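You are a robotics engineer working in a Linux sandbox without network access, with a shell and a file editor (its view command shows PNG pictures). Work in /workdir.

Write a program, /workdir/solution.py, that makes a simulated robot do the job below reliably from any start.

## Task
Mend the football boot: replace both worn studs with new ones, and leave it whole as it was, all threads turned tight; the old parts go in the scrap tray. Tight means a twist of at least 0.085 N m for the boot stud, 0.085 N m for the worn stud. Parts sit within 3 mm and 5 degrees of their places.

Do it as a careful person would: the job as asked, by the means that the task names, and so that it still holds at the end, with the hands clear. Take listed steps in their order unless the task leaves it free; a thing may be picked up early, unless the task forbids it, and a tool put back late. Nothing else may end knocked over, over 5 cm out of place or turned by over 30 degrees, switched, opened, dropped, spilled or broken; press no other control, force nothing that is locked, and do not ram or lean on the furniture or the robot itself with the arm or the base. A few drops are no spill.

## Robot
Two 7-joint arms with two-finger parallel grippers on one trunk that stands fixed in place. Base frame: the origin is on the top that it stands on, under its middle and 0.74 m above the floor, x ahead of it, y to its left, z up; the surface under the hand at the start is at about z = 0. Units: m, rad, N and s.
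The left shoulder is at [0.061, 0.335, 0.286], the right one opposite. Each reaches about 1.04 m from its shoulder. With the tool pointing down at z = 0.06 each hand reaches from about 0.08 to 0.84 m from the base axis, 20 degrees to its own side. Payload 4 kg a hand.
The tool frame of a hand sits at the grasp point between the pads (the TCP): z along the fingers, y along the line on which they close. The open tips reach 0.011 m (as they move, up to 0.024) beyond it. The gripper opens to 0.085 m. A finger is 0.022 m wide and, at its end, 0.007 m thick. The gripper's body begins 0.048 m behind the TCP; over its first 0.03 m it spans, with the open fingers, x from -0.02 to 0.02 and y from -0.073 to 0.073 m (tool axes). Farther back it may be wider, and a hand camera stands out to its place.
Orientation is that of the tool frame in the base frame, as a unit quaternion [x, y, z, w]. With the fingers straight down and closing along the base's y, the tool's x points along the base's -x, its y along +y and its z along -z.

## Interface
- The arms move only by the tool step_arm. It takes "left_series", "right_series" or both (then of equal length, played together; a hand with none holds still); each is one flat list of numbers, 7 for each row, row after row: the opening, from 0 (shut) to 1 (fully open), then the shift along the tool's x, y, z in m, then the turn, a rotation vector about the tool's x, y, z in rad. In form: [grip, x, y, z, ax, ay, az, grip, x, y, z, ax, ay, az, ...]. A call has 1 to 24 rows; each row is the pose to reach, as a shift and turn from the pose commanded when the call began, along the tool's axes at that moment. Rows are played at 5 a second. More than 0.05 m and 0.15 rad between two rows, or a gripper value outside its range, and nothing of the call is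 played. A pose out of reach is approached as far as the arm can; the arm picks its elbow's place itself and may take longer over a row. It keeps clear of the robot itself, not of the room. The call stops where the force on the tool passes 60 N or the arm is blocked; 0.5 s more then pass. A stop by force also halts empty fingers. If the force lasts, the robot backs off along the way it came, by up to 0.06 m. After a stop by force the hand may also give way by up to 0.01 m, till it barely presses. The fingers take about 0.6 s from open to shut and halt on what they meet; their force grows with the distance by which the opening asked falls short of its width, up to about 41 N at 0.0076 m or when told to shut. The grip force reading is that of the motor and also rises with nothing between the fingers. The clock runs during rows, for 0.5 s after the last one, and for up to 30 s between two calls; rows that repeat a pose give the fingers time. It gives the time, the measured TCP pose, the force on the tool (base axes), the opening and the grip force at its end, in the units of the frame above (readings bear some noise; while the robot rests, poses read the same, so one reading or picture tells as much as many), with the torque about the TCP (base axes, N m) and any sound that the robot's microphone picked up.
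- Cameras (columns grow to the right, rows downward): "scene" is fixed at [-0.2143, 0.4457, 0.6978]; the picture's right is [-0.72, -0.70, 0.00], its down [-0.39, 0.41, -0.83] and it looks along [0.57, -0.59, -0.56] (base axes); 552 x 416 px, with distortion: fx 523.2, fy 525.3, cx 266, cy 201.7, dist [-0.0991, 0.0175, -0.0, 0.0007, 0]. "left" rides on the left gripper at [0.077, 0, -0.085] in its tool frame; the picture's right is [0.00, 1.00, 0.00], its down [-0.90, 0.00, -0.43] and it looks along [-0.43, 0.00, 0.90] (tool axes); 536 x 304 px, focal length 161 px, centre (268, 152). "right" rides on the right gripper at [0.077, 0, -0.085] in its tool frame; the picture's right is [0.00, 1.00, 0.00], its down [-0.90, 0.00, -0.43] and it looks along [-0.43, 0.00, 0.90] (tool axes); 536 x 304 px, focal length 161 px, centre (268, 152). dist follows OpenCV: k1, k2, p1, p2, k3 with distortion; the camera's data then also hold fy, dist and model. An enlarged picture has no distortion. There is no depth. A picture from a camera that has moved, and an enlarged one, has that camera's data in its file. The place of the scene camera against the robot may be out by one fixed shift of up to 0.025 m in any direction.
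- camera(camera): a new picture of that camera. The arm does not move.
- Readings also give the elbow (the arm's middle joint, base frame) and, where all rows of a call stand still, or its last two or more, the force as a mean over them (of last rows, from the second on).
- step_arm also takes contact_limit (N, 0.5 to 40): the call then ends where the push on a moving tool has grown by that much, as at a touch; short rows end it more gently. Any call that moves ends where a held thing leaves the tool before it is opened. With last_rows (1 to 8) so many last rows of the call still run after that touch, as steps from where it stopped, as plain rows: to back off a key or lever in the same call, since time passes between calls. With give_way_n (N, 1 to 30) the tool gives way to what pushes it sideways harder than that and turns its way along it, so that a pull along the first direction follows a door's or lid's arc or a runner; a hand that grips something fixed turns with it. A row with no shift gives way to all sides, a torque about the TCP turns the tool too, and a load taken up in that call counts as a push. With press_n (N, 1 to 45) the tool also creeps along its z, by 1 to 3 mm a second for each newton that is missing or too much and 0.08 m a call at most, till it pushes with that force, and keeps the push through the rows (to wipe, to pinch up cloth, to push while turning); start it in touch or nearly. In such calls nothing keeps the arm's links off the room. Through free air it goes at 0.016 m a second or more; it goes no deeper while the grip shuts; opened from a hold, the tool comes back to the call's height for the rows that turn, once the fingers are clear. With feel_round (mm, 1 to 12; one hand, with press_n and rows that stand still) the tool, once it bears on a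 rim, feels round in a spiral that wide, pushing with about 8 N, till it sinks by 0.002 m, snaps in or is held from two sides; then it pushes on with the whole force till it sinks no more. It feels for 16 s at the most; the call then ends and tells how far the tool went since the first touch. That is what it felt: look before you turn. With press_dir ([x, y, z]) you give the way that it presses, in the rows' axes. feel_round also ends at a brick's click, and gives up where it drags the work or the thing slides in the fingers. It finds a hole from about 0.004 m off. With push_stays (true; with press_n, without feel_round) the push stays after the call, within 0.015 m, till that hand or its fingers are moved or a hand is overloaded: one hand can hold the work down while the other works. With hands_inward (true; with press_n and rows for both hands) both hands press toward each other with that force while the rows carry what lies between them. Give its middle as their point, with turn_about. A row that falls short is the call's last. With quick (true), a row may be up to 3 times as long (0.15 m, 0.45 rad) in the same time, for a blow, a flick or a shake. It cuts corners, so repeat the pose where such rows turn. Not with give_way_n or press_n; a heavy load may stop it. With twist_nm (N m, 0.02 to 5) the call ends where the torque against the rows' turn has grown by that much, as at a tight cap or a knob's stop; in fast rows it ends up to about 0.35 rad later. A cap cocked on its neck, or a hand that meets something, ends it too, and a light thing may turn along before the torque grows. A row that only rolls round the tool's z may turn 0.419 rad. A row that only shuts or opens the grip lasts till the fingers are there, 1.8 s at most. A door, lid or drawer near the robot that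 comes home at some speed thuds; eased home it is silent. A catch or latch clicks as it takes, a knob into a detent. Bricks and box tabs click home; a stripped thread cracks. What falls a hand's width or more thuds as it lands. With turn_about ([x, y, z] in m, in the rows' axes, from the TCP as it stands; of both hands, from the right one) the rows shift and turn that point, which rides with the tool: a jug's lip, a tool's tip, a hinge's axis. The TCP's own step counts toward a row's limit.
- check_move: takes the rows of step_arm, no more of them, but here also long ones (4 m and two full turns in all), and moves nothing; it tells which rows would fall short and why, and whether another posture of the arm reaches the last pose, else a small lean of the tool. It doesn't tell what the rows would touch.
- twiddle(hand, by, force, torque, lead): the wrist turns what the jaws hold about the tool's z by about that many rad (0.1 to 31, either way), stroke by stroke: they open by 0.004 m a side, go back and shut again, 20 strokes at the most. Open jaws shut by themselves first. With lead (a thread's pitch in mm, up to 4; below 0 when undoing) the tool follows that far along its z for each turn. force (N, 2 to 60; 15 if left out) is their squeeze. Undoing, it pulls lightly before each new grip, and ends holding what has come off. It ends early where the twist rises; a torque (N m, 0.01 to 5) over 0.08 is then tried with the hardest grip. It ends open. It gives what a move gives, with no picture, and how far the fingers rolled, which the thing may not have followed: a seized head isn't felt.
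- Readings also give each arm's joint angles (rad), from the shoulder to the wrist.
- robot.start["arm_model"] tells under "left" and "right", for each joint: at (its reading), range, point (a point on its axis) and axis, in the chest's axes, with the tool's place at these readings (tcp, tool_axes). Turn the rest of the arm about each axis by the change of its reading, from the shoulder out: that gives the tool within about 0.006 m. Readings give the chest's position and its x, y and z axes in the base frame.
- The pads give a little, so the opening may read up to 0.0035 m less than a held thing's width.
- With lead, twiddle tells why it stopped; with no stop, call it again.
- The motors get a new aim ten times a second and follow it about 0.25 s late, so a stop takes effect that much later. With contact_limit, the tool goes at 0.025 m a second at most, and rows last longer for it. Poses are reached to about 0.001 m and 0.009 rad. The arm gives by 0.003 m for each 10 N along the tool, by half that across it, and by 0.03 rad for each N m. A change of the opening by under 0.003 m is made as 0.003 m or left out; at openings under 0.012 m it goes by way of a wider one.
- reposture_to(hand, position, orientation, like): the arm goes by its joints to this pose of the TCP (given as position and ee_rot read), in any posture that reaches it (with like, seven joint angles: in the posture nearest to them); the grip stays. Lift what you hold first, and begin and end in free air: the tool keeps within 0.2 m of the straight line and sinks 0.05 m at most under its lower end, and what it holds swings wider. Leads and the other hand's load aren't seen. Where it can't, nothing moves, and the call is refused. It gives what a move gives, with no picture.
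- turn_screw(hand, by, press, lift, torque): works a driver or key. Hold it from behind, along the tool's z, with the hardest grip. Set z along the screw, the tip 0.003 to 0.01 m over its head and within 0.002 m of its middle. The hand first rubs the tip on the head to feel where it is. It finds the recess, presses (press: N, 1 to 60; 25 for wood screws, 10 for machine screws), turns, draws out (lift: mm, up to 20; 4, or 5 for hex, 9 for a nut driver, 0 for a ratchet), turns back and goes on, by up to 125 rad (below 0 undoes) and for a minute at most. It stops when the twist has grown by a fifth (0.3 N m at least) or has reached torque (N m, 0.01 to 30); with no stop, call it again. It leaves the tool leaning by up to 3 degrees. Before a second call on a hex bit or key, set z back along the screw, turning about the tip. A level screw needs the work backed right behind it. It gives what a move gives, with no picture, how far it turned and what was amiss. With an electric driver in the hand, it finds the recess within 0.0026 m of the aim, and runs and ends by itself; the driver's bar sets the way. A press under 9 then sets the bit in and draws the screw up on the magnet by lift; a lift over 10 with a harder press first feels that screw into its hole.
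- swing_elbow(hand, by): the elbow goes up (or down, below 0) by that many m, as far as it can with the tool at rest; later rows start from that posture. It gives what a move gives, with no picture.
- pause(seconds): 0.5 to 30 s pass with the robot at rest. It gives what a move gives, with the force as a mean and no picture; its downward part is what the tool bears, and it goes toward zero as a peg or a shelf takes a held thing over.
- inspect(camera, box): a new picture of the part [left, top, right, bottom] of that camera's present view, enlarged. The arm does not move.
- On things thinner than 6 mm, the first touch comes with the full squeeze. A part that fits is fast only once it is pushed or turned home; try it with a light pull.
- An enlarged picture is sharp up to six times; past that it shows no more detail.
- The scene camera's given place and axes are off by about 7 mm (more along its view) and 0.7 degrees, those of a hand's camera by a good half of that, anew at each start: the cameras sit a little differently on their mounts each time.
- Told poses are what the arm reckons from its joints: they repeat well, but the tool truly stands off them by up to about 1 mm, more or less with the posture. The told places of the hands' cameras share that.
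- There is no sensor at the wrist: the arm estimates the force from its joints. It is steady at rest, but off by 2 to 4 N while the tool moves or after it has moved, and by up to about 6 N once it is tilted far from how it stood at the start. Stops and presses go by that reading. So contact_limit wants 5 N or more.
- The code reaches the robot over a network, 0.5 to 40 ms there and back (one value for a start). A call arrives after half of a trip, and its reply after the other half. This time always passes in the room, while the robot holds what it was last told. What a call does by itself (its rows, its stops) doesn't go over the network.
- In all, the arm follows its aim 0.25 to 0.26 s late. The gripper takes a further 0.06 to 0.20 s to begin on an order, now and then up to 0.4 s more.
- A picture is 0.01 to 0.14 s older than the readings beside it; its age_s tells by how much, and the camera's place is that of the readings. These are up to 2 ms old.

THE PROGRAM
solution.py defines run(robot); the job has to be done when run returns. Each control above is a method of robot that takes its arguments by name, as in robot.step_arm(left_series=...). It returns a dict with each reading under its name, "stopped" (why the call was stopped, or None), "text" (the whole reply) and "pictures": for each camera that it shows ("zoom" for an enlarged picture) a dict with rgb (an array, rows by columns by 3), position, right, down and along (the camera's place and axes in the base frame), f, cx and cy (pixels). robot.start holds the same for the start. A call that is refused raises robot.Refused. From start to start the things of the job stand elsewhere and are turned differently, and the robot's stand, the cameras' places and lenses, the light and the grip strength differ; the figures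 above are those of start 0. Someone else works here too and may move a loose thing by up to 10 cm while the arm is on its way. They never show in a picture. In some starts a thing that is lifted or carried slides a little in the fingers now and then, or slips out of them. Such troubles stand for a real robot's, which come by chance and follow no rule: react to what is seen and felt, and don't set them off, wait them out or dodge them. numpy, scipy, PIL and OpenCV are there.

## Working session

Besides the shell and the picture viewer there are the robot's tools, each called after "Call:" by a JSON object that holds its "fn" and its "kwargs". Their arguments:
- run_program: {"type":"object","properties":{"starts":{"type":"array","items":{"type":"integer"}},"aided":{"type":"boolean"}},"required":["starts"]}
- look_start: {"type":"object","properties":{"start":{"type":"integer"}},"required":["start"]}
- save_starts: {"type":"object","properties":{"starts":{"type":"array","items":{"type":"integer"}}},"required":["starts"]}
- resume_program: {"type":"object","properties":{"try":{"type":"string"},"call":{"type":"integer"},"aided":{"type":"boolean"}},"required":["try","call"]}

Start 0 reads:
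time: 0.0
left_position: [0.3532, 0.1286, 0.3763]
left_ee_rot: [0.001, 1.0, 0.0, 0.0]
left_force: [0.0, 0.0, 0.0]
left_torque: [0.0, 0.0, 0.0]
left_finger_gap: 0.0852
left_gripper_force: 0.1
left_joint angles: [0.241, 0.12, -0.41, 1.518, 0.049, 1.513, 2.491]
left_elbow: [0.1078, 0.3241, 0.704]
right_position: [0.4113, -0.2066, 0.3671]
right_ee_rot: [0.002, 1.0, 0.001, 0.001]
right_force: [0.0, 0.0, 0.0]
right_torque: [0.0, 0.0, 0.0]
right_finger_gap: 0.0852
right_gripper_force: 0.0
right_joint angles: [-0.499, 0.295, -1.119, 1.489, 0.264, 1.52, 2.522]
right_elbow: [0.158, -0.394, 0.69]
chest position: [-0.0001, -0.0001, 0.2859]
chest axes: [[1.0, 0.0, 0.0], [0.0, 1.0, 0.0], [0.0, 0.0, 1.0]]
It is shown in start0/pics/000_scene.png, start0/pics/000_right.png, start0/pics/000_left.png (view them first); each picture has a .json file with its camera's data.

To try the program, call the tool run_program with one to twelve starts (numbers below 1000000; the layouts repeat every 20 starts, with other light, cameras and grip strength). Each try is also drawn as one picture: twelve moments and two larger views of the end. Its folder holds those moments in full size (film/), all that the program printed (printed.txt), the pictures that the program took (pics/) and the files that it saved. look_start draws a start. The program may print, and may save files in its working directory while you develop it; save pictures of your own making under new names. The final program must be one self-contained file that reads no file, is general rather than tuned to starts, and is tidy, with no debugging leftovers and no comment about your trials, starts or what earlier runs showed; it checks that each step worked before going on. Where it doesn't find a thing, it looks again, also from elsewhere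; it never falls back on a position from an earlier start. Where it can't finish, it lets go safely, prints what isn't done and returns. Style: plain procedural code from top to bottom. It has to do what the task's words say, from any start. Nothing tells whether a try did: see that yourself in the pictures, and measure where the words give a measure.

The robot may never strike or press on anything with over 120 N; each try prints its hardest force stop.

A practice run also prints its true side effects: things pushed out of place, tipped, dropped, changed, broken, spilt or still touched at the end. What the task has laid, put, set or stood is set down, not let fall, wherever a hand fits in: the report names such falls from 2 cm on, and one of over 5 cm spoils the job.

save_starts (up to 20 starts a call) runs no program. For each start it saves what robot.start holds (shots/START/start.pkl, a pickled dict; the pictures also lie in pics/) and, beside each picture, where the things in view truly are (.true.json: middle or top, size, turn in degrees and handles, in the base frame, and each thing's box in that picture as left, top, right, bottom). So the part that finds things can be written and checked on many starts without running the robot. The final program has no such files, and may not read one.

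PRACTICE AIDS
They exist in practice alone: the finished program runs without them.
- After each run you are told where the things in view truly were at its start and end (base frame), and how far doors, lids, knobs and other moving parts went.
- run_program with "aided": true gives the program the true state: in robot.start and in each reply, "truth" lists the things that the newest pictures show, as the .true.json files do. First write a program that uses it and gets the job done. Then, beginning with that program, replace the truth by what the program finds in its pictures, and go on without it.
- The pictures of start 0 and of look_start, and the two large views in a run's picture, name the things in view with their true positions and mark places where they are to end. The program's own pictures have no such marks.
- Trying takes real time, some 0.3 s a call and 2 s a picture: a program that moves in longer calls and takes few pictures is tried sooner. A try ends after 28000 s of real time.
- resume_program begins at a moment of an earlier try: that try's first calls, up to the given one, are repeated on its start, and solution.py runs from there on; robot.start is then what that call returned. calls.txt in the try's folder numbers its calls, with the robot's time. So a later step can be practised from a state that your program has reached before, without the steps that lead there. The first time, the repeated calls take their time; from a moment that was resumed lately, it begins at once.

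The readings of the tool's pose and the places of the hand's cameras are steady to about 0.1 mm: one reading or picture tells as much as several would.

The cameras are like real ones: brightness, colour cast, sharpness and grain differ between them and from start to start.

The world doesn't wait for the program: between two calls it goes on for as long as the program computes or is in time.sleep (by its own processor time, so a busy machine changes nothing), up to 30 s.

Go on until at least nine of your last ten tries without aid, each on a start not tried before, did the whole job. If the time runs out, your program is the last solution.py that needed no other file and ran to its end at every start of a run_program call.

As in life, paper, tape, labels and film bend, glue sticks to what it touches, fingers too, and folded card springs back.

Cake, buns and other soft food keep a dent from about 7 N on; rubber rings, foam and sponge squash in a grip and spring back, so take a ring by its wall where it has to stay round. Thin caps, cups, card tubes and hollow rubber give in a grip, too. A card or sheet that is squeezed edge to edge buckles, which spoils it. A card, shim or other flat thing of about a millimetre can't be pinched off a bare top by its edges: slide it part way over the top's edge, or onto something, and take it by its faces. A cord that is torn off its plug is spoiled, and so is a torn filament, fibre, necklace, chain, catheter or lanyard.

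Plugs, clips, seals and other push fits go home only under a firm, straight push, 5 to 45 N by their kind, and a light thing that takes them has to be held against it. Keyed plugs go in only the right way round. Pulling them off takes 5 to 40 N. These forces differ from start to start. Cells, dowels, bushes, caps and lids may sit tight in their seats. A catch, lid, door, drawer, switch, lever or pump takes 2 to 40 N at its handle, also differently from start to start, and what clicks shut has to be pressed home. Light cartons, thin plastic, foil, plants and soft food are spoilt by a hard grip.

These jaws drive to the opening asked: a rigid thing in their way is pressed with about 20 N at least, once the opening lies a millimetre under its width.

```bash
cd /workdir; ls -laR . | head -50; cat start0/pics/*.json; nproc; free -g; python3 -c "import sys,cv2,scipy,numpy;print(sys.version,cv2.__version__,scipy.__version__,numpy.__version__)"
```

```text
.:
total 16
drwxr-xr-x  4 agent agent 4096 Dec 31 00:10 .
drwxr-xr-x 22 root  root  4096 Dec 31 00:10 ..
drwxr-xr-x  2 agent agent 4096 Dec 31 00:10 pics
drwxr-xr-x  3 agent agent 4096 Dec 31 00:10 start0

./pics:
total 8
drwxr-xr-x 2 agent agent 4096 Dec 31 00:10 .
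drwxr-xr-x 4 agent agent 4096 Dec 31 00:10 ..

./start0:
total 12
drwxr-xr-x 3 agent agent 4096 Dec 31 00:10 .
drwxr-xr-x 4 agent agent 4096 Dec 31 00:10 ..
drwxr-xr-x 2 agent agent 4096 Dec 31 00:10 pics

./start0/pics:
total 872
drwxr-xr-x 2 agent agent   4096 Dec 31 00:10 .
drwxr-xr-x 3 agent agent   4096 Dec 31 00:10 ..
-rw-r--r-- 1 agent agent    194 Jan  1  1970 000_left.json
-rw-r--r-- 1 agent agent 237600 Jan  1  1970 000_left.png
-rw-r--r-- 1 agent agent    196 Jan  1  1970 000_right.json
-rw-r--r-- 1 agent agent 228697 Jan  1  1970 000_right.png
-rw-r--r-- 1 agent agent    275 Jan  1  1970 000_scene.json
-rw-r--r-- 1 agent agent 399895 Jan  1  1970 000_scene.png
{"position": [0.2764, 0.129, 0.4608], "right": [0.0003, 1.0, 0.0004], "down": [0.9023, -0.0005, 0.4311], "along": [0.4311, 0.0002, -0.9023], "f": 161.0, "cx": 268.0, "cy": 152.0, "age_s": 0.055}{"position": [0.3335, -0.2067, 0.4523], "right": [0.0025, 1.0, 0.0018], "down": [0.9015, -0.0031, 0.4327], "along": [0.4327, 0.0005, -0.9015], "f": 161.0, "cx": 268.0, "cy": 152.0, "age_s": 0.054}{"position": [-0.2143, 0.4457, 0.6978], "right": [-0.7181, -0.696, 0.0], "down": [-0.3932, 0.4057, -0.8251], "along": [0.5743, -0.5925, -0.5649], "f": 523.2, "cx": 266.0, "cy": 201.7, "fy": 525.3, "dist": [-0.0991, 0.0175, -0.0, 0.0007, 0], "model": "radial", "age_s": 0.055}2
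               total        used        free      shared  buff/cache   available
Mem:               3           0           3           0           0           3
Swap:              0           0           0
3.13.15 (main, Aug  5 2026, 12:25:43) [GCC 15.3.0] 4.12.0 1.16.1 2.3.5
```

View /workdir/start0/pics/000_scene.png

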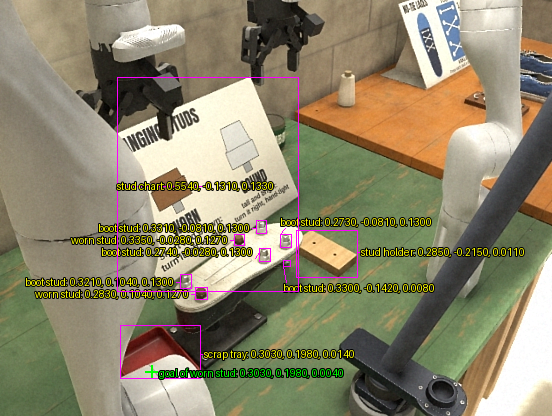

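View /workdir/start0/pics/000_right.png

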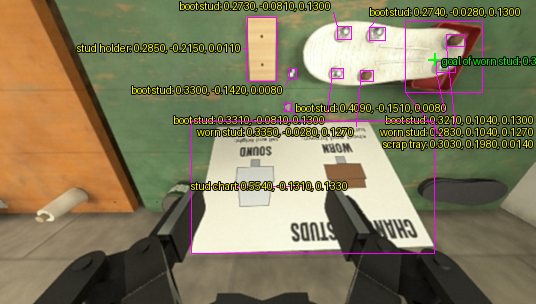

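View /workdir/start0/pics/000_left.png

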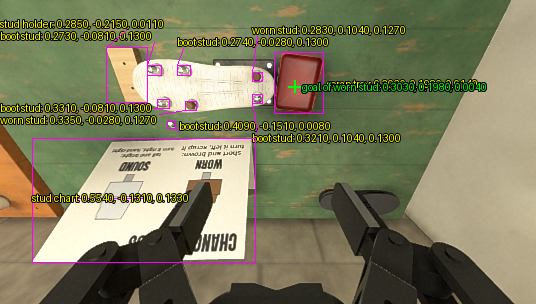

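Call:
{"fn": "save_starts", "kwargs": {"starts": [0,1,2,3,4,5,6,7,8,9,10,11,12,13,14,15,16,17,18,19]}}

```text
shots/0: start.pkl, pics/000_scene.true.json, pics/000_right.true.json, pics/000_left.true.json
shots/1: start.pkl, pics/000_scene.true.json, pics/000_right.true.json, pics/000_left.true.json
shots/2: start.pkl, pics/000_scene.true.json, pics/000_right.true.json, pics/000_left.true.json
shots/3: start.pkl, pics/000_scene.true.json, pics/000_right.true.json, pics/000_left.true.json
shots/4: start.pkl, pics/000_scene.true.json, pics/000_right.true.json, pics/000_left.true.json
shots/5: start.pkl, pics/000_scene.true.json, pics/000_right.true.json, pics/000_left.true.json
shots/6: start.pkl, pics/000_scene.true.json, pics/000_right.true.json, pics/000_left.true.json
shots/7: start.pkl, pics/000_scene.true.json, pics/000_right.true.json, pics/000_left.true.json
shots/8: start.pkl, pics/000_scene.true.json, pics/000_right.true.json, pics/000_left.true.json
shots/9: start.pkl, pics/000_scene.true.json, pics/000_right.true.json, pics/000_left.true.json
shots/10: start.pkl, pics/000_scene.true.json, pics/000_right.true.json, pics/000_left.true.json
shots/11: start.pkl, pics/000_scene.true.json, pics/000_right.true.json, pics/000_left.true.json
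shots/12: start.pkl, pics/000_scene.true.json, pics/000_right.true.json, pics/000_left.true.json
shots/13: start.pkl, pics/000_scene.true.json, pics/000_right.true.json, pics/000_left.true.json
shots/14: start.pkl, pics/000_scene.true.json, pics/000_right.true.json, pics/000_left.true.json
shots/15: start.pkl, pics/000_scene.true.json, pics/000_right.true.json, pics/000_left.true.json
shots/16: start.pkl, pics/000_scene.true.json, pics/000_right.true.json, pics/000_left.true.json
shots/17: start.pkl, pics/000_scene.true.json, pics/000_right.true.json, pics/000_left.true.json
shots/18: start.pkl, pics/000_scene.true.json, pics/000_right.true.json, pics/000_left.true.json
shots/19: start.pkl, pics/000_scene.true.json, pics/000_right.true.json, pics/000_left.true.json
```

```bash
cd /workdir; ls shots/0 shots/0/pics; cat shots/0/pics/000_right.true.json; python3 -c "
import pickle
d=pickle.load(open('shots/0/start.pkl','rb'))
for k,v in d.items():
    if k=='pictures':
        for c,p in v.items(): print(c,{a:(b.shape if hasattr(b,'shape') else b) for a,b in p.items()})
    else: print(k,repr(v))
"
```

```text
shots/0:
pics
start.pkl

shots/0/pics:
000_left.json
000_left.png
000_left.true.json
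000_right.json
000_right.png
000_right.true.json
000_scene.json
000_scene.png
000_scene.true.json
{"time_s": 0.0, "things": [{"name": "boot stud", "centre": [0.409, -0.151, 0.008], "size": [0.018, 0.016, 0.022], "yaw": 122.0, "tilt": 90, "foot_top_z": [0.0, 0.016], "box": [284, 103, 291, 111]}, {"name": "boot stud", "centre": [0.321, 0.104, 0.13], "size": [0.018, 0.016, 0.022], "yaw": 180.0, "tilt": 0, "foot_top_z": [0.119, 0.141], "box": [436, 61, 455, 72]}, {"name": "boot stud", "centre": [0.274, -0.028, 0.13], "size": [0.018, 0.016, 0.022], "yaw": 180.0, "tilt": 0, "foot_top_z": [0.119, 0.141], "box": [369, 27, 385, 40]}, {"name": "boot stud", "centre": [0.33, -0.142, 0.008], "size": [0.018, 0.016, 0.022], "yaw": -92.0, "tilt": 90, "foot_top_z": [0.0, 0.016], "box": [289, 68, 296, 79]}, {"name": "boot stud", "centre": [0.273, -0.081, 0.13], "size": [0.018, 0.016, 0.022], "yaw": 180.0, "tilt": 0, "foot_top_z": [0.119, 0.141], "box": [337, 26, 351, 39]}, {"name": "boot stud", "centre": [0.331, -0.081, 0.13], "size": [0.018, 0.016, 0.022], "yaw": 180.0, "tilt": 0, "foot_top_z": [0.119, 0.141], "box": [331, 68, 343, 78]}, {"name": "worn stud", "centre": [0.283, 0.104, 0.127], "size": [0.018, 0.016, 0.017], "yaw": 180.0, "tilt": 0, "foot_top_z": [0.119, 0.136], "box": [446, 34, 464, 46]}, {"name": "worn stud", "centre": [0.335, -0.028, 0.127], "size": [0.018, 0.016, 0.017], "yaw": 180.0, "tilt": 0, "foot_top_z": [0.119, 0.136], "box": [360, 70, 373, 81]}, {"name": "scrap tin", "top": [0.303, 0.198, 0.004], "size": [0.124, 0.094], "yaw": -6.0}, {"name": "stud chart", "centre": [0.554, -0.131, 0.133], "size": [0.42, 0.193, 0.265], "yaw": -88.0, "tilt": 0, "foot_top_z": [0.0, 0.265], "box": [191, 121, 434, 253]}, {"name": "stud holder", "centre": [0.285, -0.215, 0.011], "size":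 [0.06, 0.12, 0.022], "yaw": -90.0, "tilt": 0, "foot_top_z": [0.0, 0.022], "box": [247, 17, 276, 81]}, {"name": "scrap tray", "centre": [0.303, 0.198, 0.014], "size": [0.13, 0.1, 0.028], "yaw": -6.0, "tilt": 0, "foot_top_z": [0.0, 0.028], "box": [405, 21, 482, 92]}]}stopped None
text 'time: 0.0\nleft_position: [0.3532, 0.1286, 0.3763]\nleft_ee_rot: [0.001, 1.0, 0.0, 0.0]\nleft_force: [0.0, 0.0, 0.0]\nleft_torque: [0.0, 0.0, 0.0]\nleft_finger_gap: 0.0852\nleft_gripper_force: 0.1\nleft_joint angles: [0.241, 0.12, -0.41, 1.518, 0.049, 1.513, 2.491]\nleft_elbow: [0.1078, 0.3241, 0.704]\nright_position: [0.4113, -0.2066, 0.3671]\nright_ee_rot: [0.002, 1.0, 0.001, 0.001]\nright_force: [0.0, 0.0, 0.0]\nright_torque: [0.0, 0.0, 0.0]\nright_finger_gap: 0.0852\nright_gripper_force: 0.0\nright_joint angles: [-0.499, 0.295, -1.119, 1.489, 0.264, 1.52, 2.522]\nright_elbow: [0.158, -0.394, 0.69]\nchest position: [-0.0001, -0.0001, 0.2859]\nchest axes: [[1.0, 0.0, 0.0], [0.0, 1.0, 0.0], [0.0, 0.0, 1.0]]'
time 0.0
left_position [0.3532, 0.1286, 0.3763]
left_ee_rot [0.001, 1.0, 0.0, 0.0]
left_force [0.0, 0.0, 0.0]
left_torque [0.0, 0.0, 0.0]
left_finger_gap 0.0852
left_gripper_force 0.1
left_joint angles [0.241, 0.12, -0.41, 1.518, 0.049, 1.513, 2.491]
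left_elbow [0.1078, 0.3241, 0.704]
right_position [0.4113, -0.2066, 0.3671]
right_ee_rot [0.002, 1.0, 0.001, 0.001]
right_force [0.0, 0.0, 0.0]
right_torque [0.0, 0.0, 0.0]
right_finger_gap 0.0852
right_gripper_force 0.0
right_joint angles [-0.499, 0.295, -1.119, 1.489, 0.264, 1.52, 2.522]
right_elbow [0.158, -0.394, 0.69]
chest position [-0.0001, -0.0001, 0.2859]
chest axes [[1.0, 0.0, 0.0], [0.0, 1.0, 0.0], [0.0, 0.0, 1.0]]
scene {'position': (3,), 'right': (3,), 'down': (3,), 'along': (3,), 'f': 523.2, 'cx': 266.0, 'cy': 201.7, 'fy': 525.3, 'dist': (5,), 'model': 'radial', 'age_s': 0.055, 'rgb': (416, 552, 3)}
right {'position': (3,), 'right': (3,), 'down': (3,), 'along': (3,), 'f': 161.0, 'cx': 268.0, 'cy': 152.0, 'age_s': 0.054, 'rgb': (304, 536, 3)}
left {'position': (3,), 'right': (3,), 'down': (3,), 'along': (3,), 'f': 161.0, 'cx': 268.0, 'cy': 152.0, 'age_s': 0.055, 'rgb': (304, 536, 3)}
arm_model {'left': {'at': [0.2412, 0.12008, -0.41068, 1.51861, 0.048, 1.51303, 2.49093], 'range': [[-3.05433, 3.05433], [-2.19911, 2.19911], [-3.05433, 3.05433], [0.03491, 2.53073], [-3.05433, 3.05433], [-2.04204, 2.04204], [-3.05433, 3.05433]], 'point': [[0.06, 0.33, -0.1283], [0.0613, 0.3352, 0.0], [0.0873, 0.3354, 0.2089], [0.1079, 0.3243, 0.4181], [0.2694, 0.193, 0.4063], [0.3534, 0.1287, 0.4002], [0.3533, 0.1286, 0.2327]], 'axis': [[0.0, 0.0, -1.0], [0.2388, 0.9711, 0.0], [0.1163, -0.0286, 0.9928], [0.6038, 0.7957, -0.0478], [0.7936, -0.6057, -0.0579], [0.6067, 0.7949, 0.0002], [0.0, 0.0002, -1.0]], 'slides': [False, False, False, False, False, False, False], 'tcp': [0.3533, 0.1286, 0.0907], 'tool_axes': [[-1.0, 0.0013, 0.0], [0.0013, 1.0, 0.0002], [0.0, 0.0002, -1.0]]}, 'right': {'at': [-0.49882, 0.29479, -1.11893, 1.48894, 0.26407, 1.52018, 2.52235], 'range': [[-3.05433,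 3.05433], [-2.19911, 2.19911], [-3.05433, 3.05433], [0.03491, 2.53073], [-3.05433, 3.05433], [-2.04204, 2.04204], [-3.05433, 3.05433]], 'point': [[0.06, -0.33, -0.1283], [0.0574, -0.3347, 0.0], [0.108, -0.3696, 0.2013], [0.1582, -0.3937, 0.4043], [0.3247, -0.2684, 0.3959], [0.411, -0.2072, 0.3908], [0.4112, -0.2067, 0.2234]], 'axis': [[0.0, 0.0, 1.0], [0.4784, 0.8781, 0.0], [-0.2551, 0.139, -0.9569], [-0.547, 0.7953, 0.2614], [-0.8155, -0.5768, 0.0482], [-0.5774, 0.8164, 0.0006], [-0.0016, -0.0019, 1.0]], 'slides': [False, False, False, False, False, False, False], 'tcp': [0.4114, -0.2065, 0.0813], 'tool_axes': [[-1.0, 0.0037, -0.0016], [0.0037, 1.0, 0.0019], [0.0016, 0.0019, -1.0]]}}
```

```bash
cd /workdir; mkdir -p my; python3 -c "
import pickle,cv2,numpy as np
for c in ['scene','left','right']:
  for h in range(2):
    ims=[]
    for s in range(h*10,h*10+10):
        d=pickle.load(open(f'shots/{s}/start.pkl','rb'))
        im=d['pictures'][c]['rgb'][:,:,::-1].copy()
        cv2.putText(im,str(s),(5,20),0,0.7,(0,255,255),2)
        ims.append(im)
    ims+= [ims[0]*0]*2
    cv2.imwrite(f'my/all_{c}_{h}.png',np.vstack([np.hstack(ims[i*3:i*3+3]) for i in range(4)]))
"
```

```text
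(no output)
```

View /workdir/my/all_right_0.png

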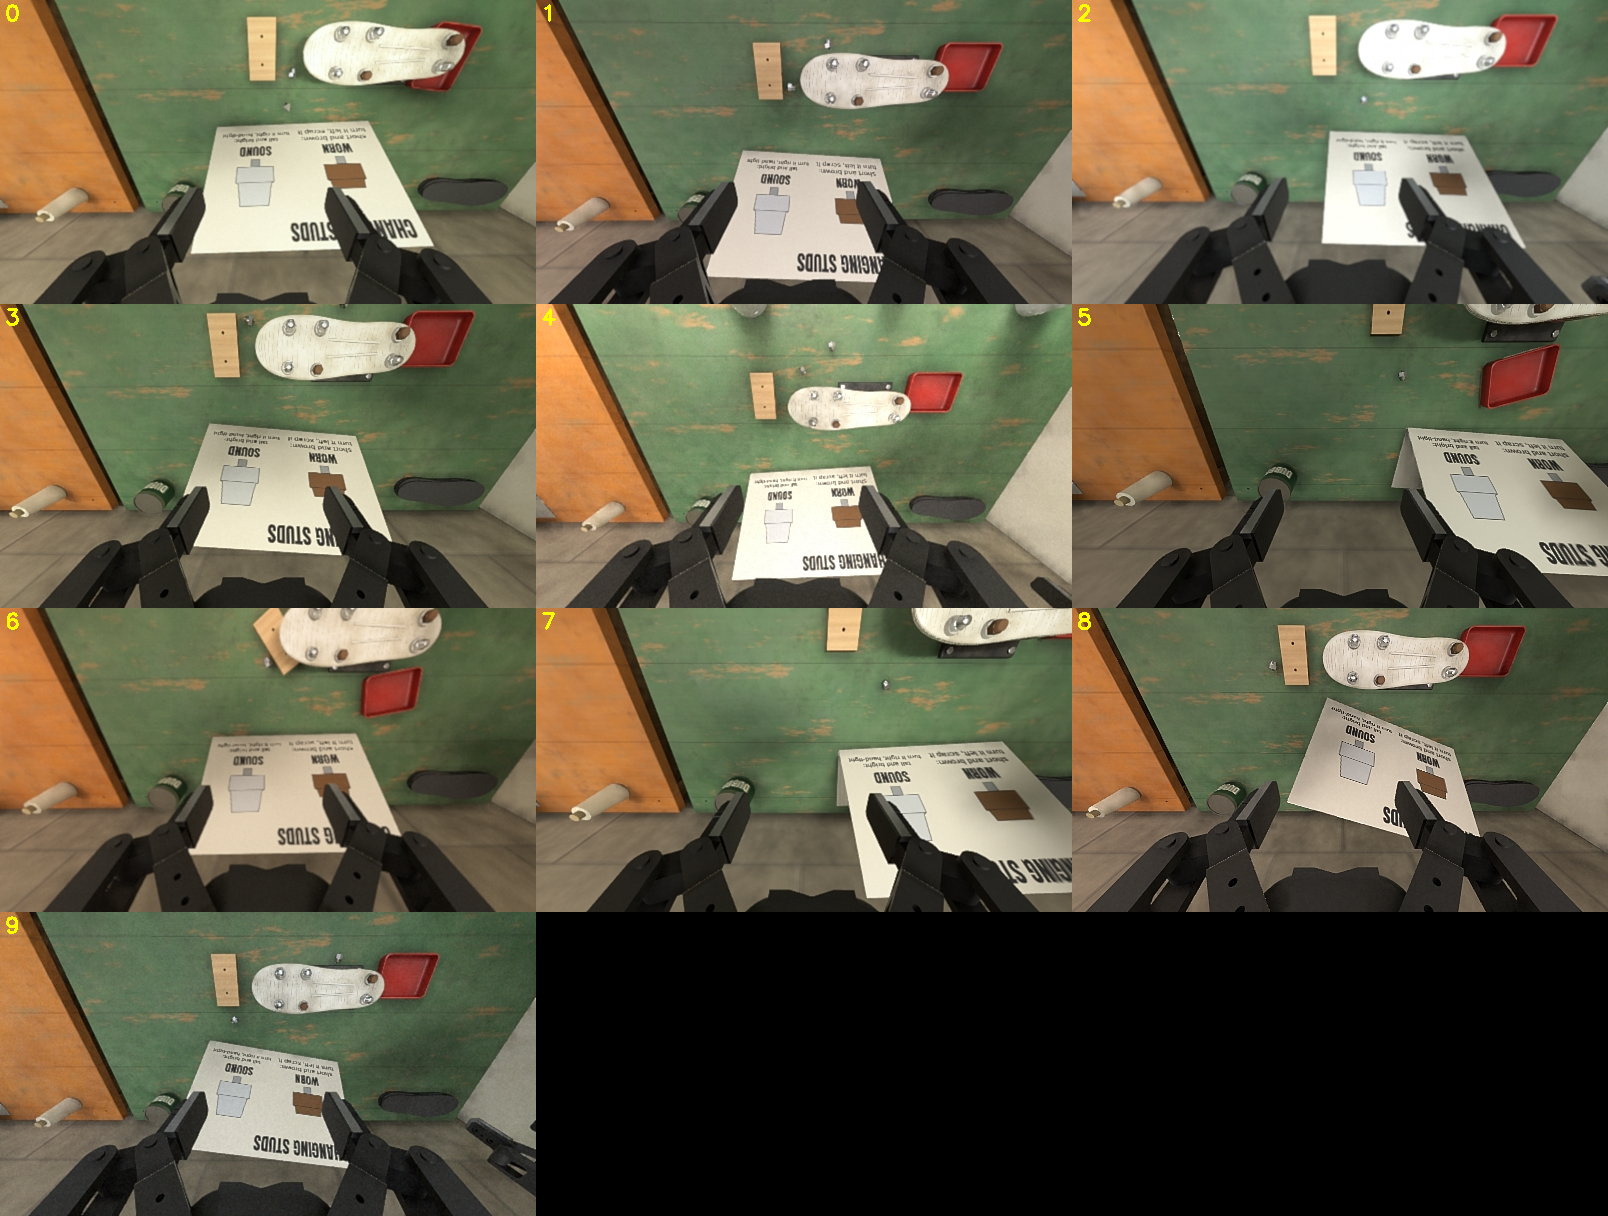

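View /workdir/my/all_scene_0.png

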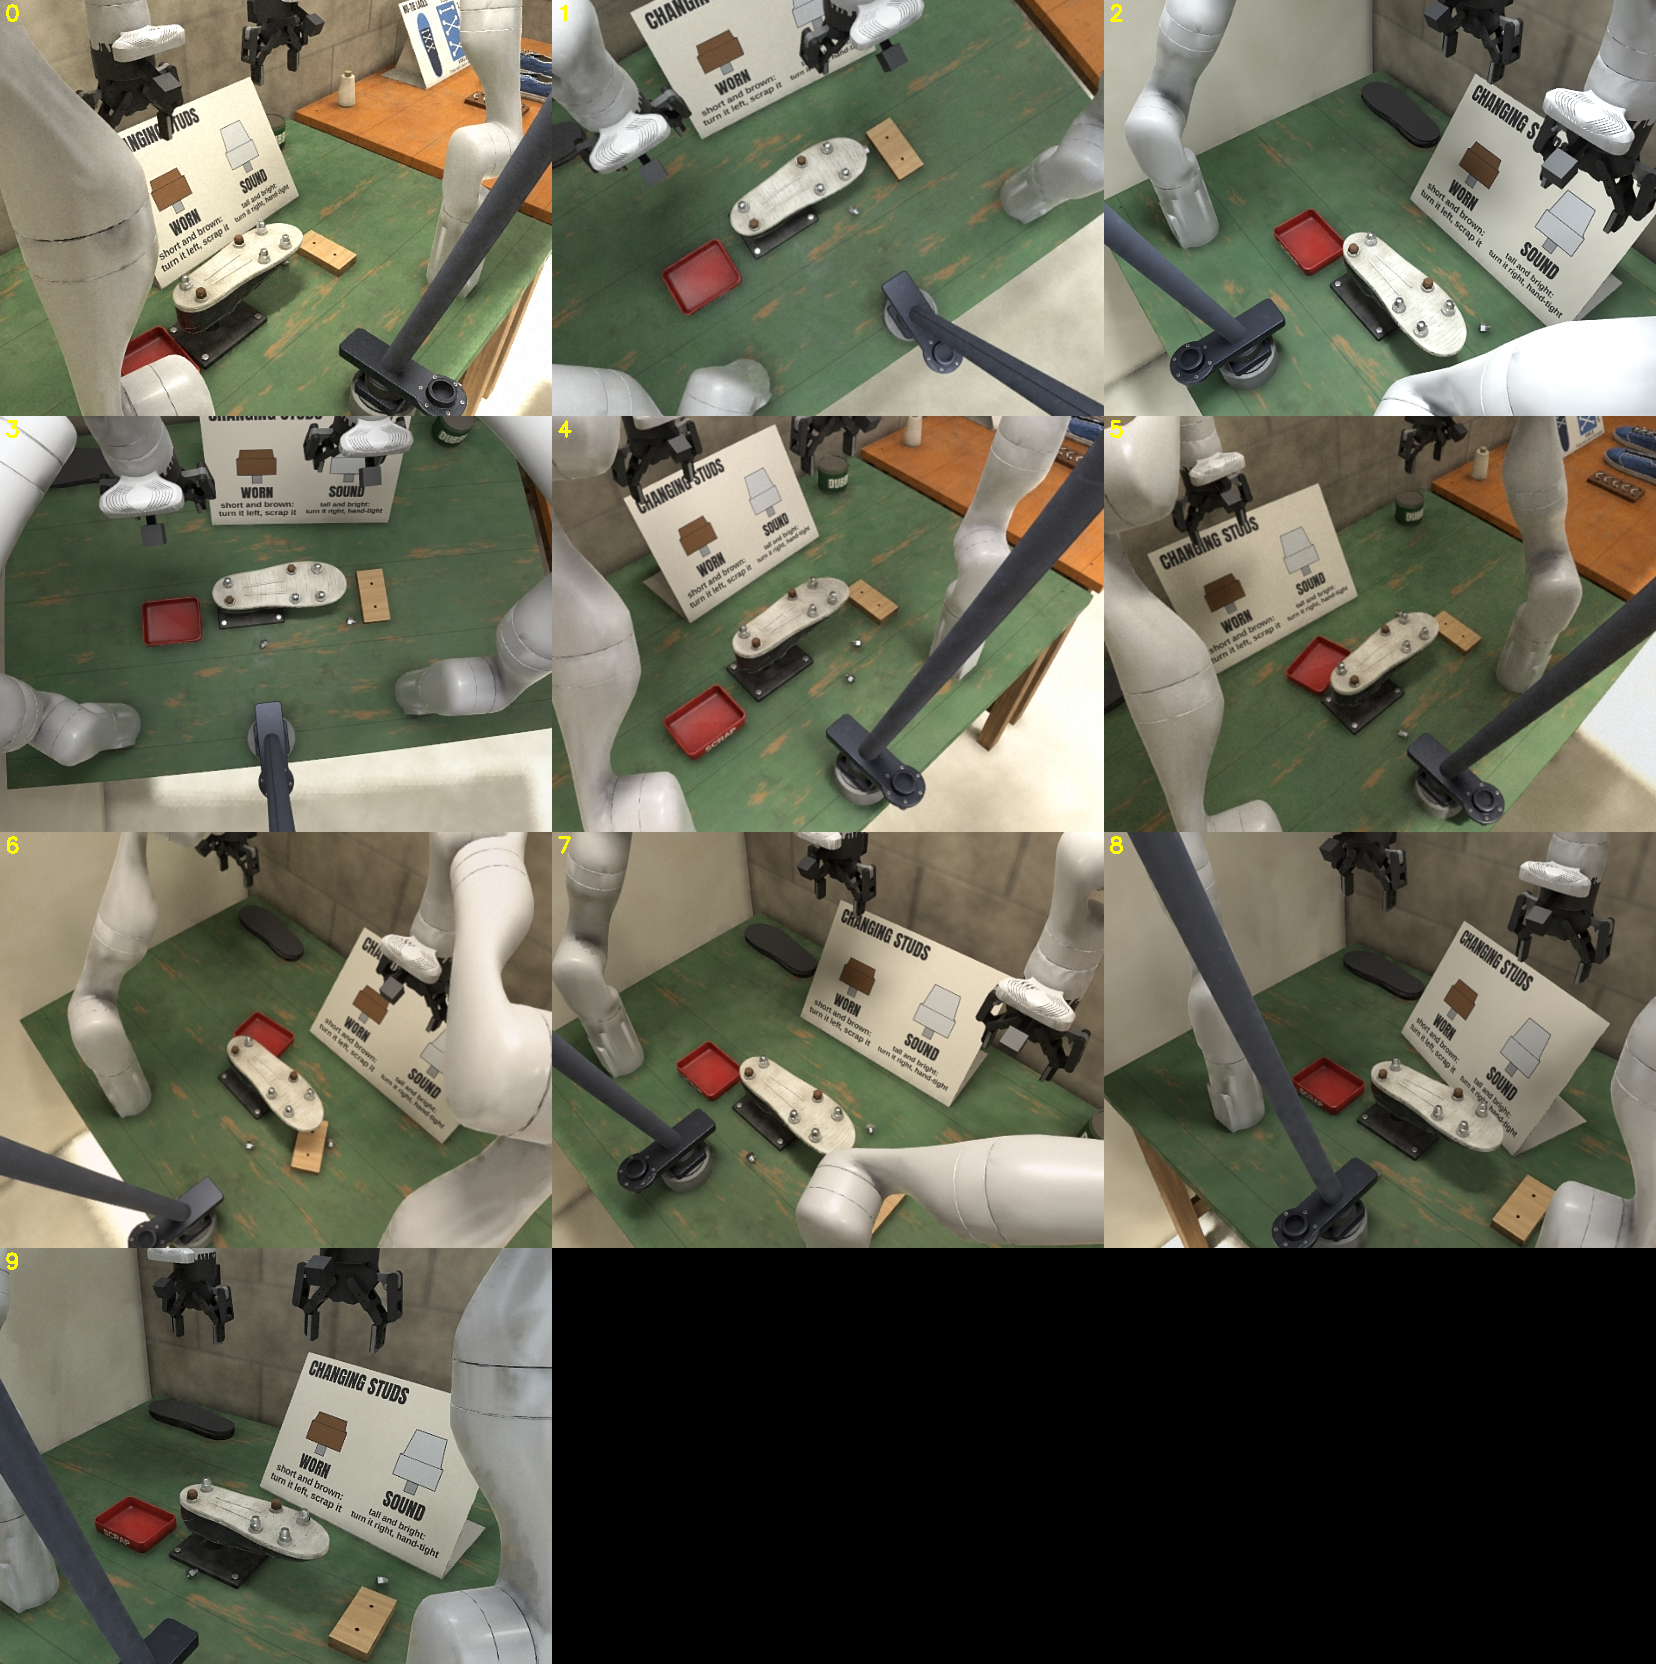

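```bash
cd /workdir; python3 -c "
import json,pickle
for s in range(20):
    seen={}
    for c in ['scene','left','right']:
        for t in json.load(open(f'shots/{s}/pics/000_{c}.true.json'))['things']:
            if 'centre' in t: seen[(t['name'],tuple(t['centre']))]=t
    d=pickle.load(open(f'shots/{s}/start.pkl','rb'))
    print('==',s,d['left_position'],d['right_position'],d['chest position'])
    on=[]
    for k in sorted(seen):
        t=seen[k]
        if t['name'].endswith('stud') and t['centre'][2]>0.08: on.append((t['name'][0],*t['centre'],t['yaw'])); continue
        print('  ',t['name'],t['centre'],t['size'],t['yaw'],t['tilt'])
    print('  ',on)
"
```

```text
== 0 [0.3532, 0.1286, 0.3763] [0.4113, -0.2066, 0.3671] [-0.0001, -0.0001, 0.2859]
   boot stud [0.33, -0.142, 0.008] [0.018, 0.016, 0.022] -92.0 90
   boot stud [0.409, -0.151, 0.008] [0.018, 0.016, 0.022] 122.0 90
   scrap tray [0.303, 0.198, 0.014] [0.13, 0.1, 0.028] -6.0 0
   stud chart [0.554, -0.131, 0.133] [0.42, 0.193, 0.265] -88.0 0
   stud holder [0.285, -0.215, 0.011] [0.06, 0.12, 0.022] -90.0 0
   [('b', 0.273, -0.081, 0.13, 180.0), ('b', 0.274, -0.028, 0.13, 180.0), ('b', 0.321, 0.104, 0.13, 180.0), ('b', 0.331, -0.081, 0.13, 180.0), ('w', 0.283, 0.104, 0.127, 180.0), ('w', 0.335, -0.028, 0.127, 180.0)]
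== 1 [0.4048, 0.2178, 0.3491] [0.3656, -0.0891, 0.3667] [-0.0001, -0.0001, 0.2858]
   boot stud [0.225, -0.026, 0.008] [0.018, 0.016, 0.022] -78.0 90
   boot stud [0.317, -0.114, 0.008] [0.018, 0.016, 0.022] 171.0 90
   scrap tray [0.275, 0.295, 0.014] [0.13, 0.1, 0.028] -90.0 0
   stud chart [0.605, -0.062, 0.133] [0.42, 0.193, 0.265] -94.0 0
   stud holder [0.285, -0.165, 0.011] [0.06, 0.12, 0.022] -90.0 0
   [('b', 0.273, -0.031, 0.13, 180.0), ('b', 0.274, 0.022, 0.13, 180.0), ('b', 0.322, 0.154, 0.13, 180.0), ('b', 0.331, -0.031, 0.13, 180.0), ('w', 0.283, 0.154, 0.127, 180.0), ('w', 0.335, 0.022, 0.127, 180.0)]
== 2 [0.4598, -0.005, 0.4101] [0.3714, -0.2722, 0.3914] [0.0, 0.0, 0.2857]
   boot stud [0.36, -0.208, 0.008] [0.018, 0.016, 0.022] 45.0 90
   stud chart [0.555, -0.099, 0.133] [0.42, 0.193, 0.265] -92.0 0
   stud holder [0.235, -0.315, 0.011] [0.06, 0.12, 0.022] -90.0 0
   [('b', 0.223, -0.181, 0.13, 180.0), ('b', 0.224, -0.128, 0.13, 180.0), ('b', 0.271, 0.004, 0.13, 180.0), ('b', 0.281, -0.181, 0.13, 180.0), ('w', 0.233, 0.004, 0.127, 180.0), ('w', 0.285, -0.128, 0.127, 180.0)]
== 3 [0.3587, 0.1143, 0.4153] [0.428, -0.1671, 0.3695] [0.0, 0.0001, 0.2859]
   boot stud [0.204, -0.005, 0.008] [0.018, 0.016, 0.022] -126.0 90
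   boot stud [0.234, -0.208, 0.008] [0.018, 0.016, 0.022] -15.0 90
   scrap tray [0.275, 0.195, 0.014] [0.13, 0.1, 0.028] -90.0 0
   stud chart [0.577, -0.132, 0.133] [0.42, 0.193, 0.265] -95.0 0
   stud holder [0.285, -0.265, 0.011] [0.06, 0.12, 0.022] -90.0 0
   [('b', 0.273, -0.131, 0.13, 180.0), ('b', 0.274, -0.078, 0.13, 180.0), ('b', 0.322, 0.054, 0.13, 180.0), ('b', 0.331, -0.131, 0.13, 180.0), ('w', 0.283, 0.054, 0.127, 180.0), ('w', 0.335, -0.078, 0.127, 180.0)]
== 4 [0.4592, 0.0312, 0.3947] [0.3164, -0.2032, 0.4125] [-0.0001, -0.0001, 0.2856]
   boot stud [0.165, -0.133, 0.008] [0.018, 0.016, 0.022] 100.0 90
   boot stud [0.221, -0.207, 0.008] [0.018, 0.016, 0.022] 136.0 90
   scrap tray [0.275, 0.145, 0.014] [0.13, 0.1, 0.028] -90.0 0
   stud chart [0.625, -0.177, 0.133] [0.42, 0.193, 0.265] -86.0 0
   stud holder [0.285, -0.315, 0.011] [0.06, 0.12, 0.022] -90.0 0
   [('b', 0.273, -0.181, 0.13, 180.0), ('b', 0.274, -0.128, 0.13, 180.0), ('b', 0.321, 0.004, 0.13, 180.0), ('b', 0.331, -0.181, 0.13, 180.0), ('w', 0.283, 0.004, 0.127, 180.0), ('w', 0.335, -0.128, 0.127, 180.0)]
== 5 [0.5401, 0.0619, 0.3423] [0.4535, -0.405, 0.337] [0.0002, -0.0001, 0.2858]
   boot stud [0.131, -0.034, 0.008] [0.018, 0.016, 0.022] -78.0 90
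   boot stud [0.368, -0.266, 0.008] [0.018, 0.016, 0.022] 103.0 90
   dubbin can [0.64, -0.58, 0.039] [0.086, 0.086, 0.078] -90.0 0
   scrap tray [0.376, -0.014, 0.014] [0.13, 0.1, 0.028] -74.0 0
   stud chart [0.603, -0.031, 0.133] [0.42, 0.193, 0.265] -95.0 0
   stud holder [0.235, -0.315, 0.011] [0.06, 0.12, 0.022] -90.0 0
   [('b', 0.223, -0.181, 0.13, 180.0), ('b', 0.224, -0.128, 0.13, 180.0), ('b', 0.271, 0.004, 0.13, 180.0), ('b', 0.281, -0.181, 0.13, 180.0), ('w', 0.233, 0.004, 0.127, 180.0), ('w', 0.285, -0.128, 0.127, 180.0)]
== 6 [0.512, 0.4736, 0.3326] [0.4556, -0.062, 0.3747] [0.0002, -0.0, 0.2857]
   boot stud [0.197, 0.053, 0.008] [0.018, 0.016, 0.022] 45.0 90
   boot stud [0.334, -0.058, 0.008] [0.018, 0.016, 0.022] -67.0 90
   bundle of soles [0.691, 0.55, 0.012] [0.101, 0.282, 0.024] -6.0 0
   scrap tray [0.406, 0.252, 0.014] [0.13, 0.1, 0.028] -80.0 0
   stud chart [0.614, -0.013, 0.133] [0.42, 0.193, 0.265] -89.0 0
   stud holder [0.294, -0.032, 0.011] [0.06, 0.12, 0.022] -54.0 0
   [('b', 0.273, 0.019, 0.13, 180.0), ('b', 0.274, 0.072, 0.13, 180.0), ('b', 0.322, 0.204, 0.13, 180.0), ('b', 0.331, 0.019, 0.13, 180.0), ('w', 0.283, 0.204, 0.127, 180.0), ('w', 0.335, 0.072, 0.127, 180.0)]
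== 7 [0.459, 0.0259, 0.3645] [0.3821, -0.3864, 0.3228] [0.0002, -0.0003, 0.2857]
   boot stud [0.098, -0.078, 0.008] [0.018, 0.016, 0.022] -13.0 90
   boot stud [0.308, -0.208, 0.008] [0.018, 0.016, 0.022] -50.0 90
   dubbin can [0.59, -0.58, 0.039] [0.086, 0.086, 0.078] -90.0 0
   stud chart [0.548, -0.082, 0.133] [0.42, 0.193, 0.265] -87.0 0
   stud holder [0.185, -0.315, 0.011] [0.06, 0.12, 0.022] -90.0 0
   [('b', 0.173, -0.181, 0.13, 180.0), ('b', 0.174, -0.128, 0.13, 180.0), ('b', 0.221, 0.004, 0.13, 180.0), ('b', 0.231, -0.181, 0.13, 180.0), ('w', 0.183, 0.004, 0.127, 180.0), ('w', 0.235, -0.128, 0.127, 180.0)]
== 8 [0.3106, 0.2118, 0.4177] [0.3601, -0.1088, 0.3908] [-0.0, 0.0, 0.2857]
   boot stud [0.122, 0.023, 0.008] [0.018, 0.016, 0.022] -80.0 90
   boot stud [0.253, -0.272, 0.008] [0.018, 0.016, 0.022] -107.0 90
   scrap tray [0.225, 0.245, 0.014] [0.13, 0.1, 0.028] -90.0 0
   stud chart [0.492, 0.022, 0.133] [0.42, 0.193, 0.265] -111.0 0
   stud holder [0.235, -0.215, 0.011] [0.06, 0.12, 0.022] -90.0 0
   [('b', 0.223, -0.081, 0.13, 180.0), ('b', 0.224, -0.028, 0.13, 180.0), ('b', 0.271, 0.104, 0.13, 180.0), ('b', 0.281, -0.081, 0.13, 180.0), ('w', 0.233, 0.104, 0.127, 180.0), ('w', 0.285, -0.028, 0.127, 180.0)]
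== 9 [0.4679, 0.275, 0.3335] [0.3721, -0.0561, 0.409] [0.0001, -0.0003, 0.2858]
   boot stud [0.232, 0.124, 0.008] [0.018, 0.016, 0.022] 81.0 90
   boot stud [0.385, -0.154, 0.008] [0.018, 0.016, 0.022] 31.0 90
   scrap tray [0.275, 0.295, 0.014] [0.13, 0.1, 0.028] -90.0 0
   stud chart [0.581, -0.049, 0.133] [0.42, 0.193, 0.265] -100.0 0
   stud holder [0.285, -0.165, 0.011] [0.06, 0.12, 0.022] -90.0 0
   [('b', 0.273, -0.031, 0.13, 180.0), ('b', 0.274, 0.022, 0.13, 180.0), ('b', 0.322, 0.154, 0.13, 180.0), ('b', 0.331, -0.031, 0.13, 180.0), ('w', 0.283, 0.154, 0.127, 180.0), ('w', 0.335, 0.022, 0.127, 180.0)]
== 10 [0.3945, 0.2371, 0.3261] [0.4414, -0.1273, 0.3298] [0.0001, -0.0002, 0.2857]
   boot stud [0.407, 0.11, 0.008] [0.018, 0.016, 0.022] -84.0 90
   boot stud [0.426, -0.077, 0.008] [0.018, 0.016, 0.022] 119.0 90
   scrap tray [0.186, 0.162, 0.014] [0.13, 0.1, 0.028] -95.0 0
   stud chart [0.634, 0.002, 0.133] [0.42, 0.193, 0.265] -89.0 0
   stud holder [0.285, -0.165, 0.011] [0.06, 0.12, 0.022] -90.0 0
   [('b', 0.273, -0.031, 0.13, 180.0), ('b', 0.274, 0.022, 0.13, 180.0), ('b', 0.322, 0.154, 0.13, 180.0), ('b', 0.331, -0.031, 0.13, 180.0), ('w', 0.283, 0.154, 0.127, 180.0), ('w', 0.335, 0.022, 0.127, 180.0)]
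== 11 [0.4113, 0.2054, 0.3286] [0.4154, -0.1972, 0.3184] [0.0, -0.0, 0.2859]
   boot stud [0.238, 0.058, 0.008] [0.018, 0.016, 0.022] -1.0 102
   boot stud [0.245, -0.109, 0.008] [0.018, 0.016, 0.022] 132.0 90
   scrap tray [0.275, 0.245, 0.014] [0.13, 0.1, 0.028] -90.0 0
   stud chart [0.588, 0.058, 0.133] [0.42, 0.193, 0.265] -93.0 0
   stud holder [0.32, -0.093, 0.011] [0.06, 0.12, 0.022] -95.0 0
   [('b', 0.273, -0.081, 0.13, 180.0), ('b', 0.274, -0.028, 0.13, 180.0), ('b', 0.321, 0.104, 0.13, 180.0), ('b', 0.331, -0.081, 0.13, 180.0), ('w', 0.283, 0.104, 0.127, 180.0), ('w', 0.335, -0.028, 0.127, 180.0)]
== 12 [0.3441, 0.1522, 0.4236] [0.3509, -0.1357, 0.4081] [0.0, 0.0002, 0.2857]
   boot stud [0.278, -0.159, 0.008] [0.018, 0.016, 0.022] -127.0 90
   boot stud [0.315, -0.167, 0.008] [0.018, 0.016, 0.022] 144.0 90
   scrap tray [0.275, 0.245, 0.014] [0.13, 0.1, 0.028] -90.0 0
   stud chart [0.627, -0.082, 0.133] [0.42, 0.193, 0.265] -103.0 0
   stud holder [0.285, -0.215, 0.011] [0.06, 0.12, 0.022] -90.0 0
   [('b', 0.273, -0.081, 0.13, 180.0), ('b', 0.274, -0.028, 0.13, 180.0), ('b', 0.322, 0.104, 0.13, 180.0), ('b', 0.331, -0.081, 0.13, 180.0), ('w', 0.283, 0.104, 0.127, 180.0), ('w', 0.335, -0.028, 0.127, 180.0)]
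== 13 [0.4198, 0.1864, 0.3171] [0.4204, -0.1864, 0.3236] [-0.0001, -0.0001, 0.2859]
   boot stud [0.25, -0.122, 0.008] [0.018, 0.016, 0.022] 81.0 90
   boot stud [0.387, -0.178, 0.008] [0.018, 0.016, 0.022] -13.0 90
   scrap tray [0.318, 0.198, 0.014] [0.13, 0.1, 0.028] 1.0 0
   stud chart [0.581, -0.102, 0.133] [0.42, 0.193, 0.265] -100.0 0
   stud holder [0.285, -0.215, 0.011] [0.06, 0.12, 0.022] -90.0 0
   [('b', 0.273, -0.081, 0.13, 180.0), ('b', 0.274, -0.028, 0.13, 180.0), ('b', 0.321, 0.104, 0.13, 180.0), ('b', 0.331, -0.081, 0.13, 180.0), ('w', 0.283, 0.104, 0.127, 180.0), ('w', 0.335, -0.028, 0.127, 180.0)]
== 14 [0.433, 0.4155, 0.3268] [0.4545, -0.0711, 0.3869] [-0.0, -0.0, 0.2856]
   boot stud [0.189, 0.081, 0.008] [0.018, 0.016, 0.022] 88.0 90
   boot stud [0.416, 0.045, 0.008] [0.018, 0.016, 0.022] 27.0 90
   bundle of soles [0.691, 0.5, 0.012] [0.101, 0.282, 0.024] -6.0 0
   scrap tray [0.275, 0.295, 0.014] [0.13, 0.1, 0.028] -90.0 0
   stud chart [0.626, 0.032, 0.133] [0.42, 0.193, 0.265] -87.0 0
   stud holder [0.285, -0.165, 0.011] [0.06, 0.12, 0.022] -90.0 0
   [('b', 0.273, -0.031, 0.13, 180.0), ('b', 0.274, 0.022, 0.13, 180.0), ('b', 0.322, 0.154, 0.13, 180.0), ('b', 0.331, -0.031, 0.13, 180.0), ('w', 0.283, 0.154, 0.127, 180.0), ('w', 0.335, 0.022, 0.127, 180.0)]
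== 15 [0.4206, 0.1873, 0.3693] [0.4523, -0.0836, 0.3199] [0.0002, 0.0, 0.2858]
   boot stud [0.28, -0.103, 0.008] [0.018, 0.016, 0.022] -54.0 90
   boot stud [0.326, -0.196, 0.008] [0.018, 0.016, 0.022] 148.0 90
   stud chart [0.539, 0.002, 0.133] [0.42, 0.193, 0.265] -86.0 0
   stud holder [0.235, -0.165, 0.011] [0.06, 0.12, 0.022] -90.0 0
   [('b', 0.223, -0.031, 0.13, 180.0), ('b', 0.224, 0.022, 0.13, 180.0), ('b', 0.272, 0.154, 0.13, 180.0), ('b', 0.281, -0.031, 0.13, 180.0), ('w', 0.233, 0.154, 0.127, 180.0), ('w', 0.285, 0.022, 0.127, 180.0)]
== 16 [0.3645, 0.0949, 0.3665] [0.3611, -0.2856, 0.3856] [0.0, 0.0, 0.2857]
   boot stud [0.193, -0.227, 0.008] [0.018, 0.016, 0.022] 95.0 90
   boot stud [0.227, -0.138, 0.008] [0.018, 0.016, 0.022] 95.0 90
   scrap tray [0.365, 0.142, 0.014] [0.13, 0.1, 0.028] 175.0 0
   stud chart [0.603, -0.166, 0.133] [0.42, 0.193, 0.265] -77.0 0
   stud holder [0.222, -0.294, 0.011] [0.06, 0.12, 0.022] -120.0 0
   [('b', 0.273, -0.131, 0.13, 180.0), ('b', 0.274, -0.078, 0.13, 180.0), ('b', 0.322, 0.054, 0.13, 180.0), ('b', 0.331, -0.131, 0.13, 180.0), ('w', 0.283, 0.054, 0.127, 180.0), ('w', 0.335, -0.078, 0.127, 180.0)]
== 17 [0.4585, 0.0392, 0.4103] [0.4125, -0.3549, 0.3329] [0.0001, -0.0001, 0.286]
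   boot stud [0.127, -0.278, 0.008] [0.018, 0.016, 0.022] -63.0 90
   boot stud [0.336, -0.311, 0.008] [0.018, 0.016, 0.022] 102.0 90
   dubbin can [0.64, -0.53, 0.039] [0.086, 0.086, 0.078] -90.0 0
   stud chart [0.481, 0.015, 0.133] [0.42, 0.193, 0.265] -91.0 0
   stud holder [0.235, -0.265, 0.011] [0.06, 0.12, 0.022] -90.0 0
   [('b', 0.223, -0.131, 0.13, 180.0), ('b', 0.224, -0.078, 0.13, 180.0), ('b', 0.272, 0.054, 0.13, 180.0), ('b', 0.281, -0.131, 0.13, 180.0), ('w', 0.233, 0.054, 0.127, 180.0), ('w', 0.285, -0.078, 0.127, 180.0)]
== 18 [0.36, 0.1092, 0.3554] [0.4264, -0.1716, 0.3397] [0.0, 0.0, 0.2857]
   boot stud [0.361, -0.131, 0.008] [0.018, 0.016, 0.022] 128.0 90
   boot stud [0.372, -0.225, 0.008] [0.018, 0.016, 0.022] 12.0 90
   scrap tray [0.176, 0.037, 0.014] [0.13, 0.1, 0.028] 108.0 0
   stud chart [0.601, -0.012, 0.133] [0.42, 0.193, 0.265] -103.0 0
   stud holder [0.285, -0.215, 0.011] [0.06, 0.12, 0.022] -90.0 0
   [('b', 0.273, -0.081, 0.13, 180.0), ('b', 0.274, -0.028, 0.13, 180.0), ('b', 0.322, 0.104, 0.13, 180.0), ('b', 0.331, -0.081, 0.13, 180.0), ('w', 0.283, 0.104, 0.127, 180.0), ('w', 0.335, -0.028, 0.127, 180.0)]
== 19 [0.3643, 0.0948, 0.3405] [0.332, -0.1769, 0.4082] [-0.0, -0.0001, 0.2859]
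   boot stud [0.109, -0.247, 0.008] [0.018, 0.016, 0.022] -85.0 90
   boot stud [0.18, 0.029, 0.008] [0.018, 0.016, 0.022] 69.0 90
   scrap tray [0.242, 0.149, 0.014] [0.13, 0.1, 0.028] 176.0 0
   stud chart [0.574, -0.079, 0.133] [0.42, 0.193, 0.265] -81.0 0
   stud holder [0.235, -0.265, 0.011] [0.06, 0.12, 0.022] -90.0 0
   [('b', 0.223, -0.131, 0.13, 180.0), ('b', 0.224, -0.078, 0.13, 180.0), ('b', 0.272, 0.054, 0.13, 180.0), ('b', 0.281, -0.131, 0.13, 180.0), ('w', 0.233, 0.054, 0.127, 180.0), ('w', 0.285, -0.078, 0.127, 180.0)]
```

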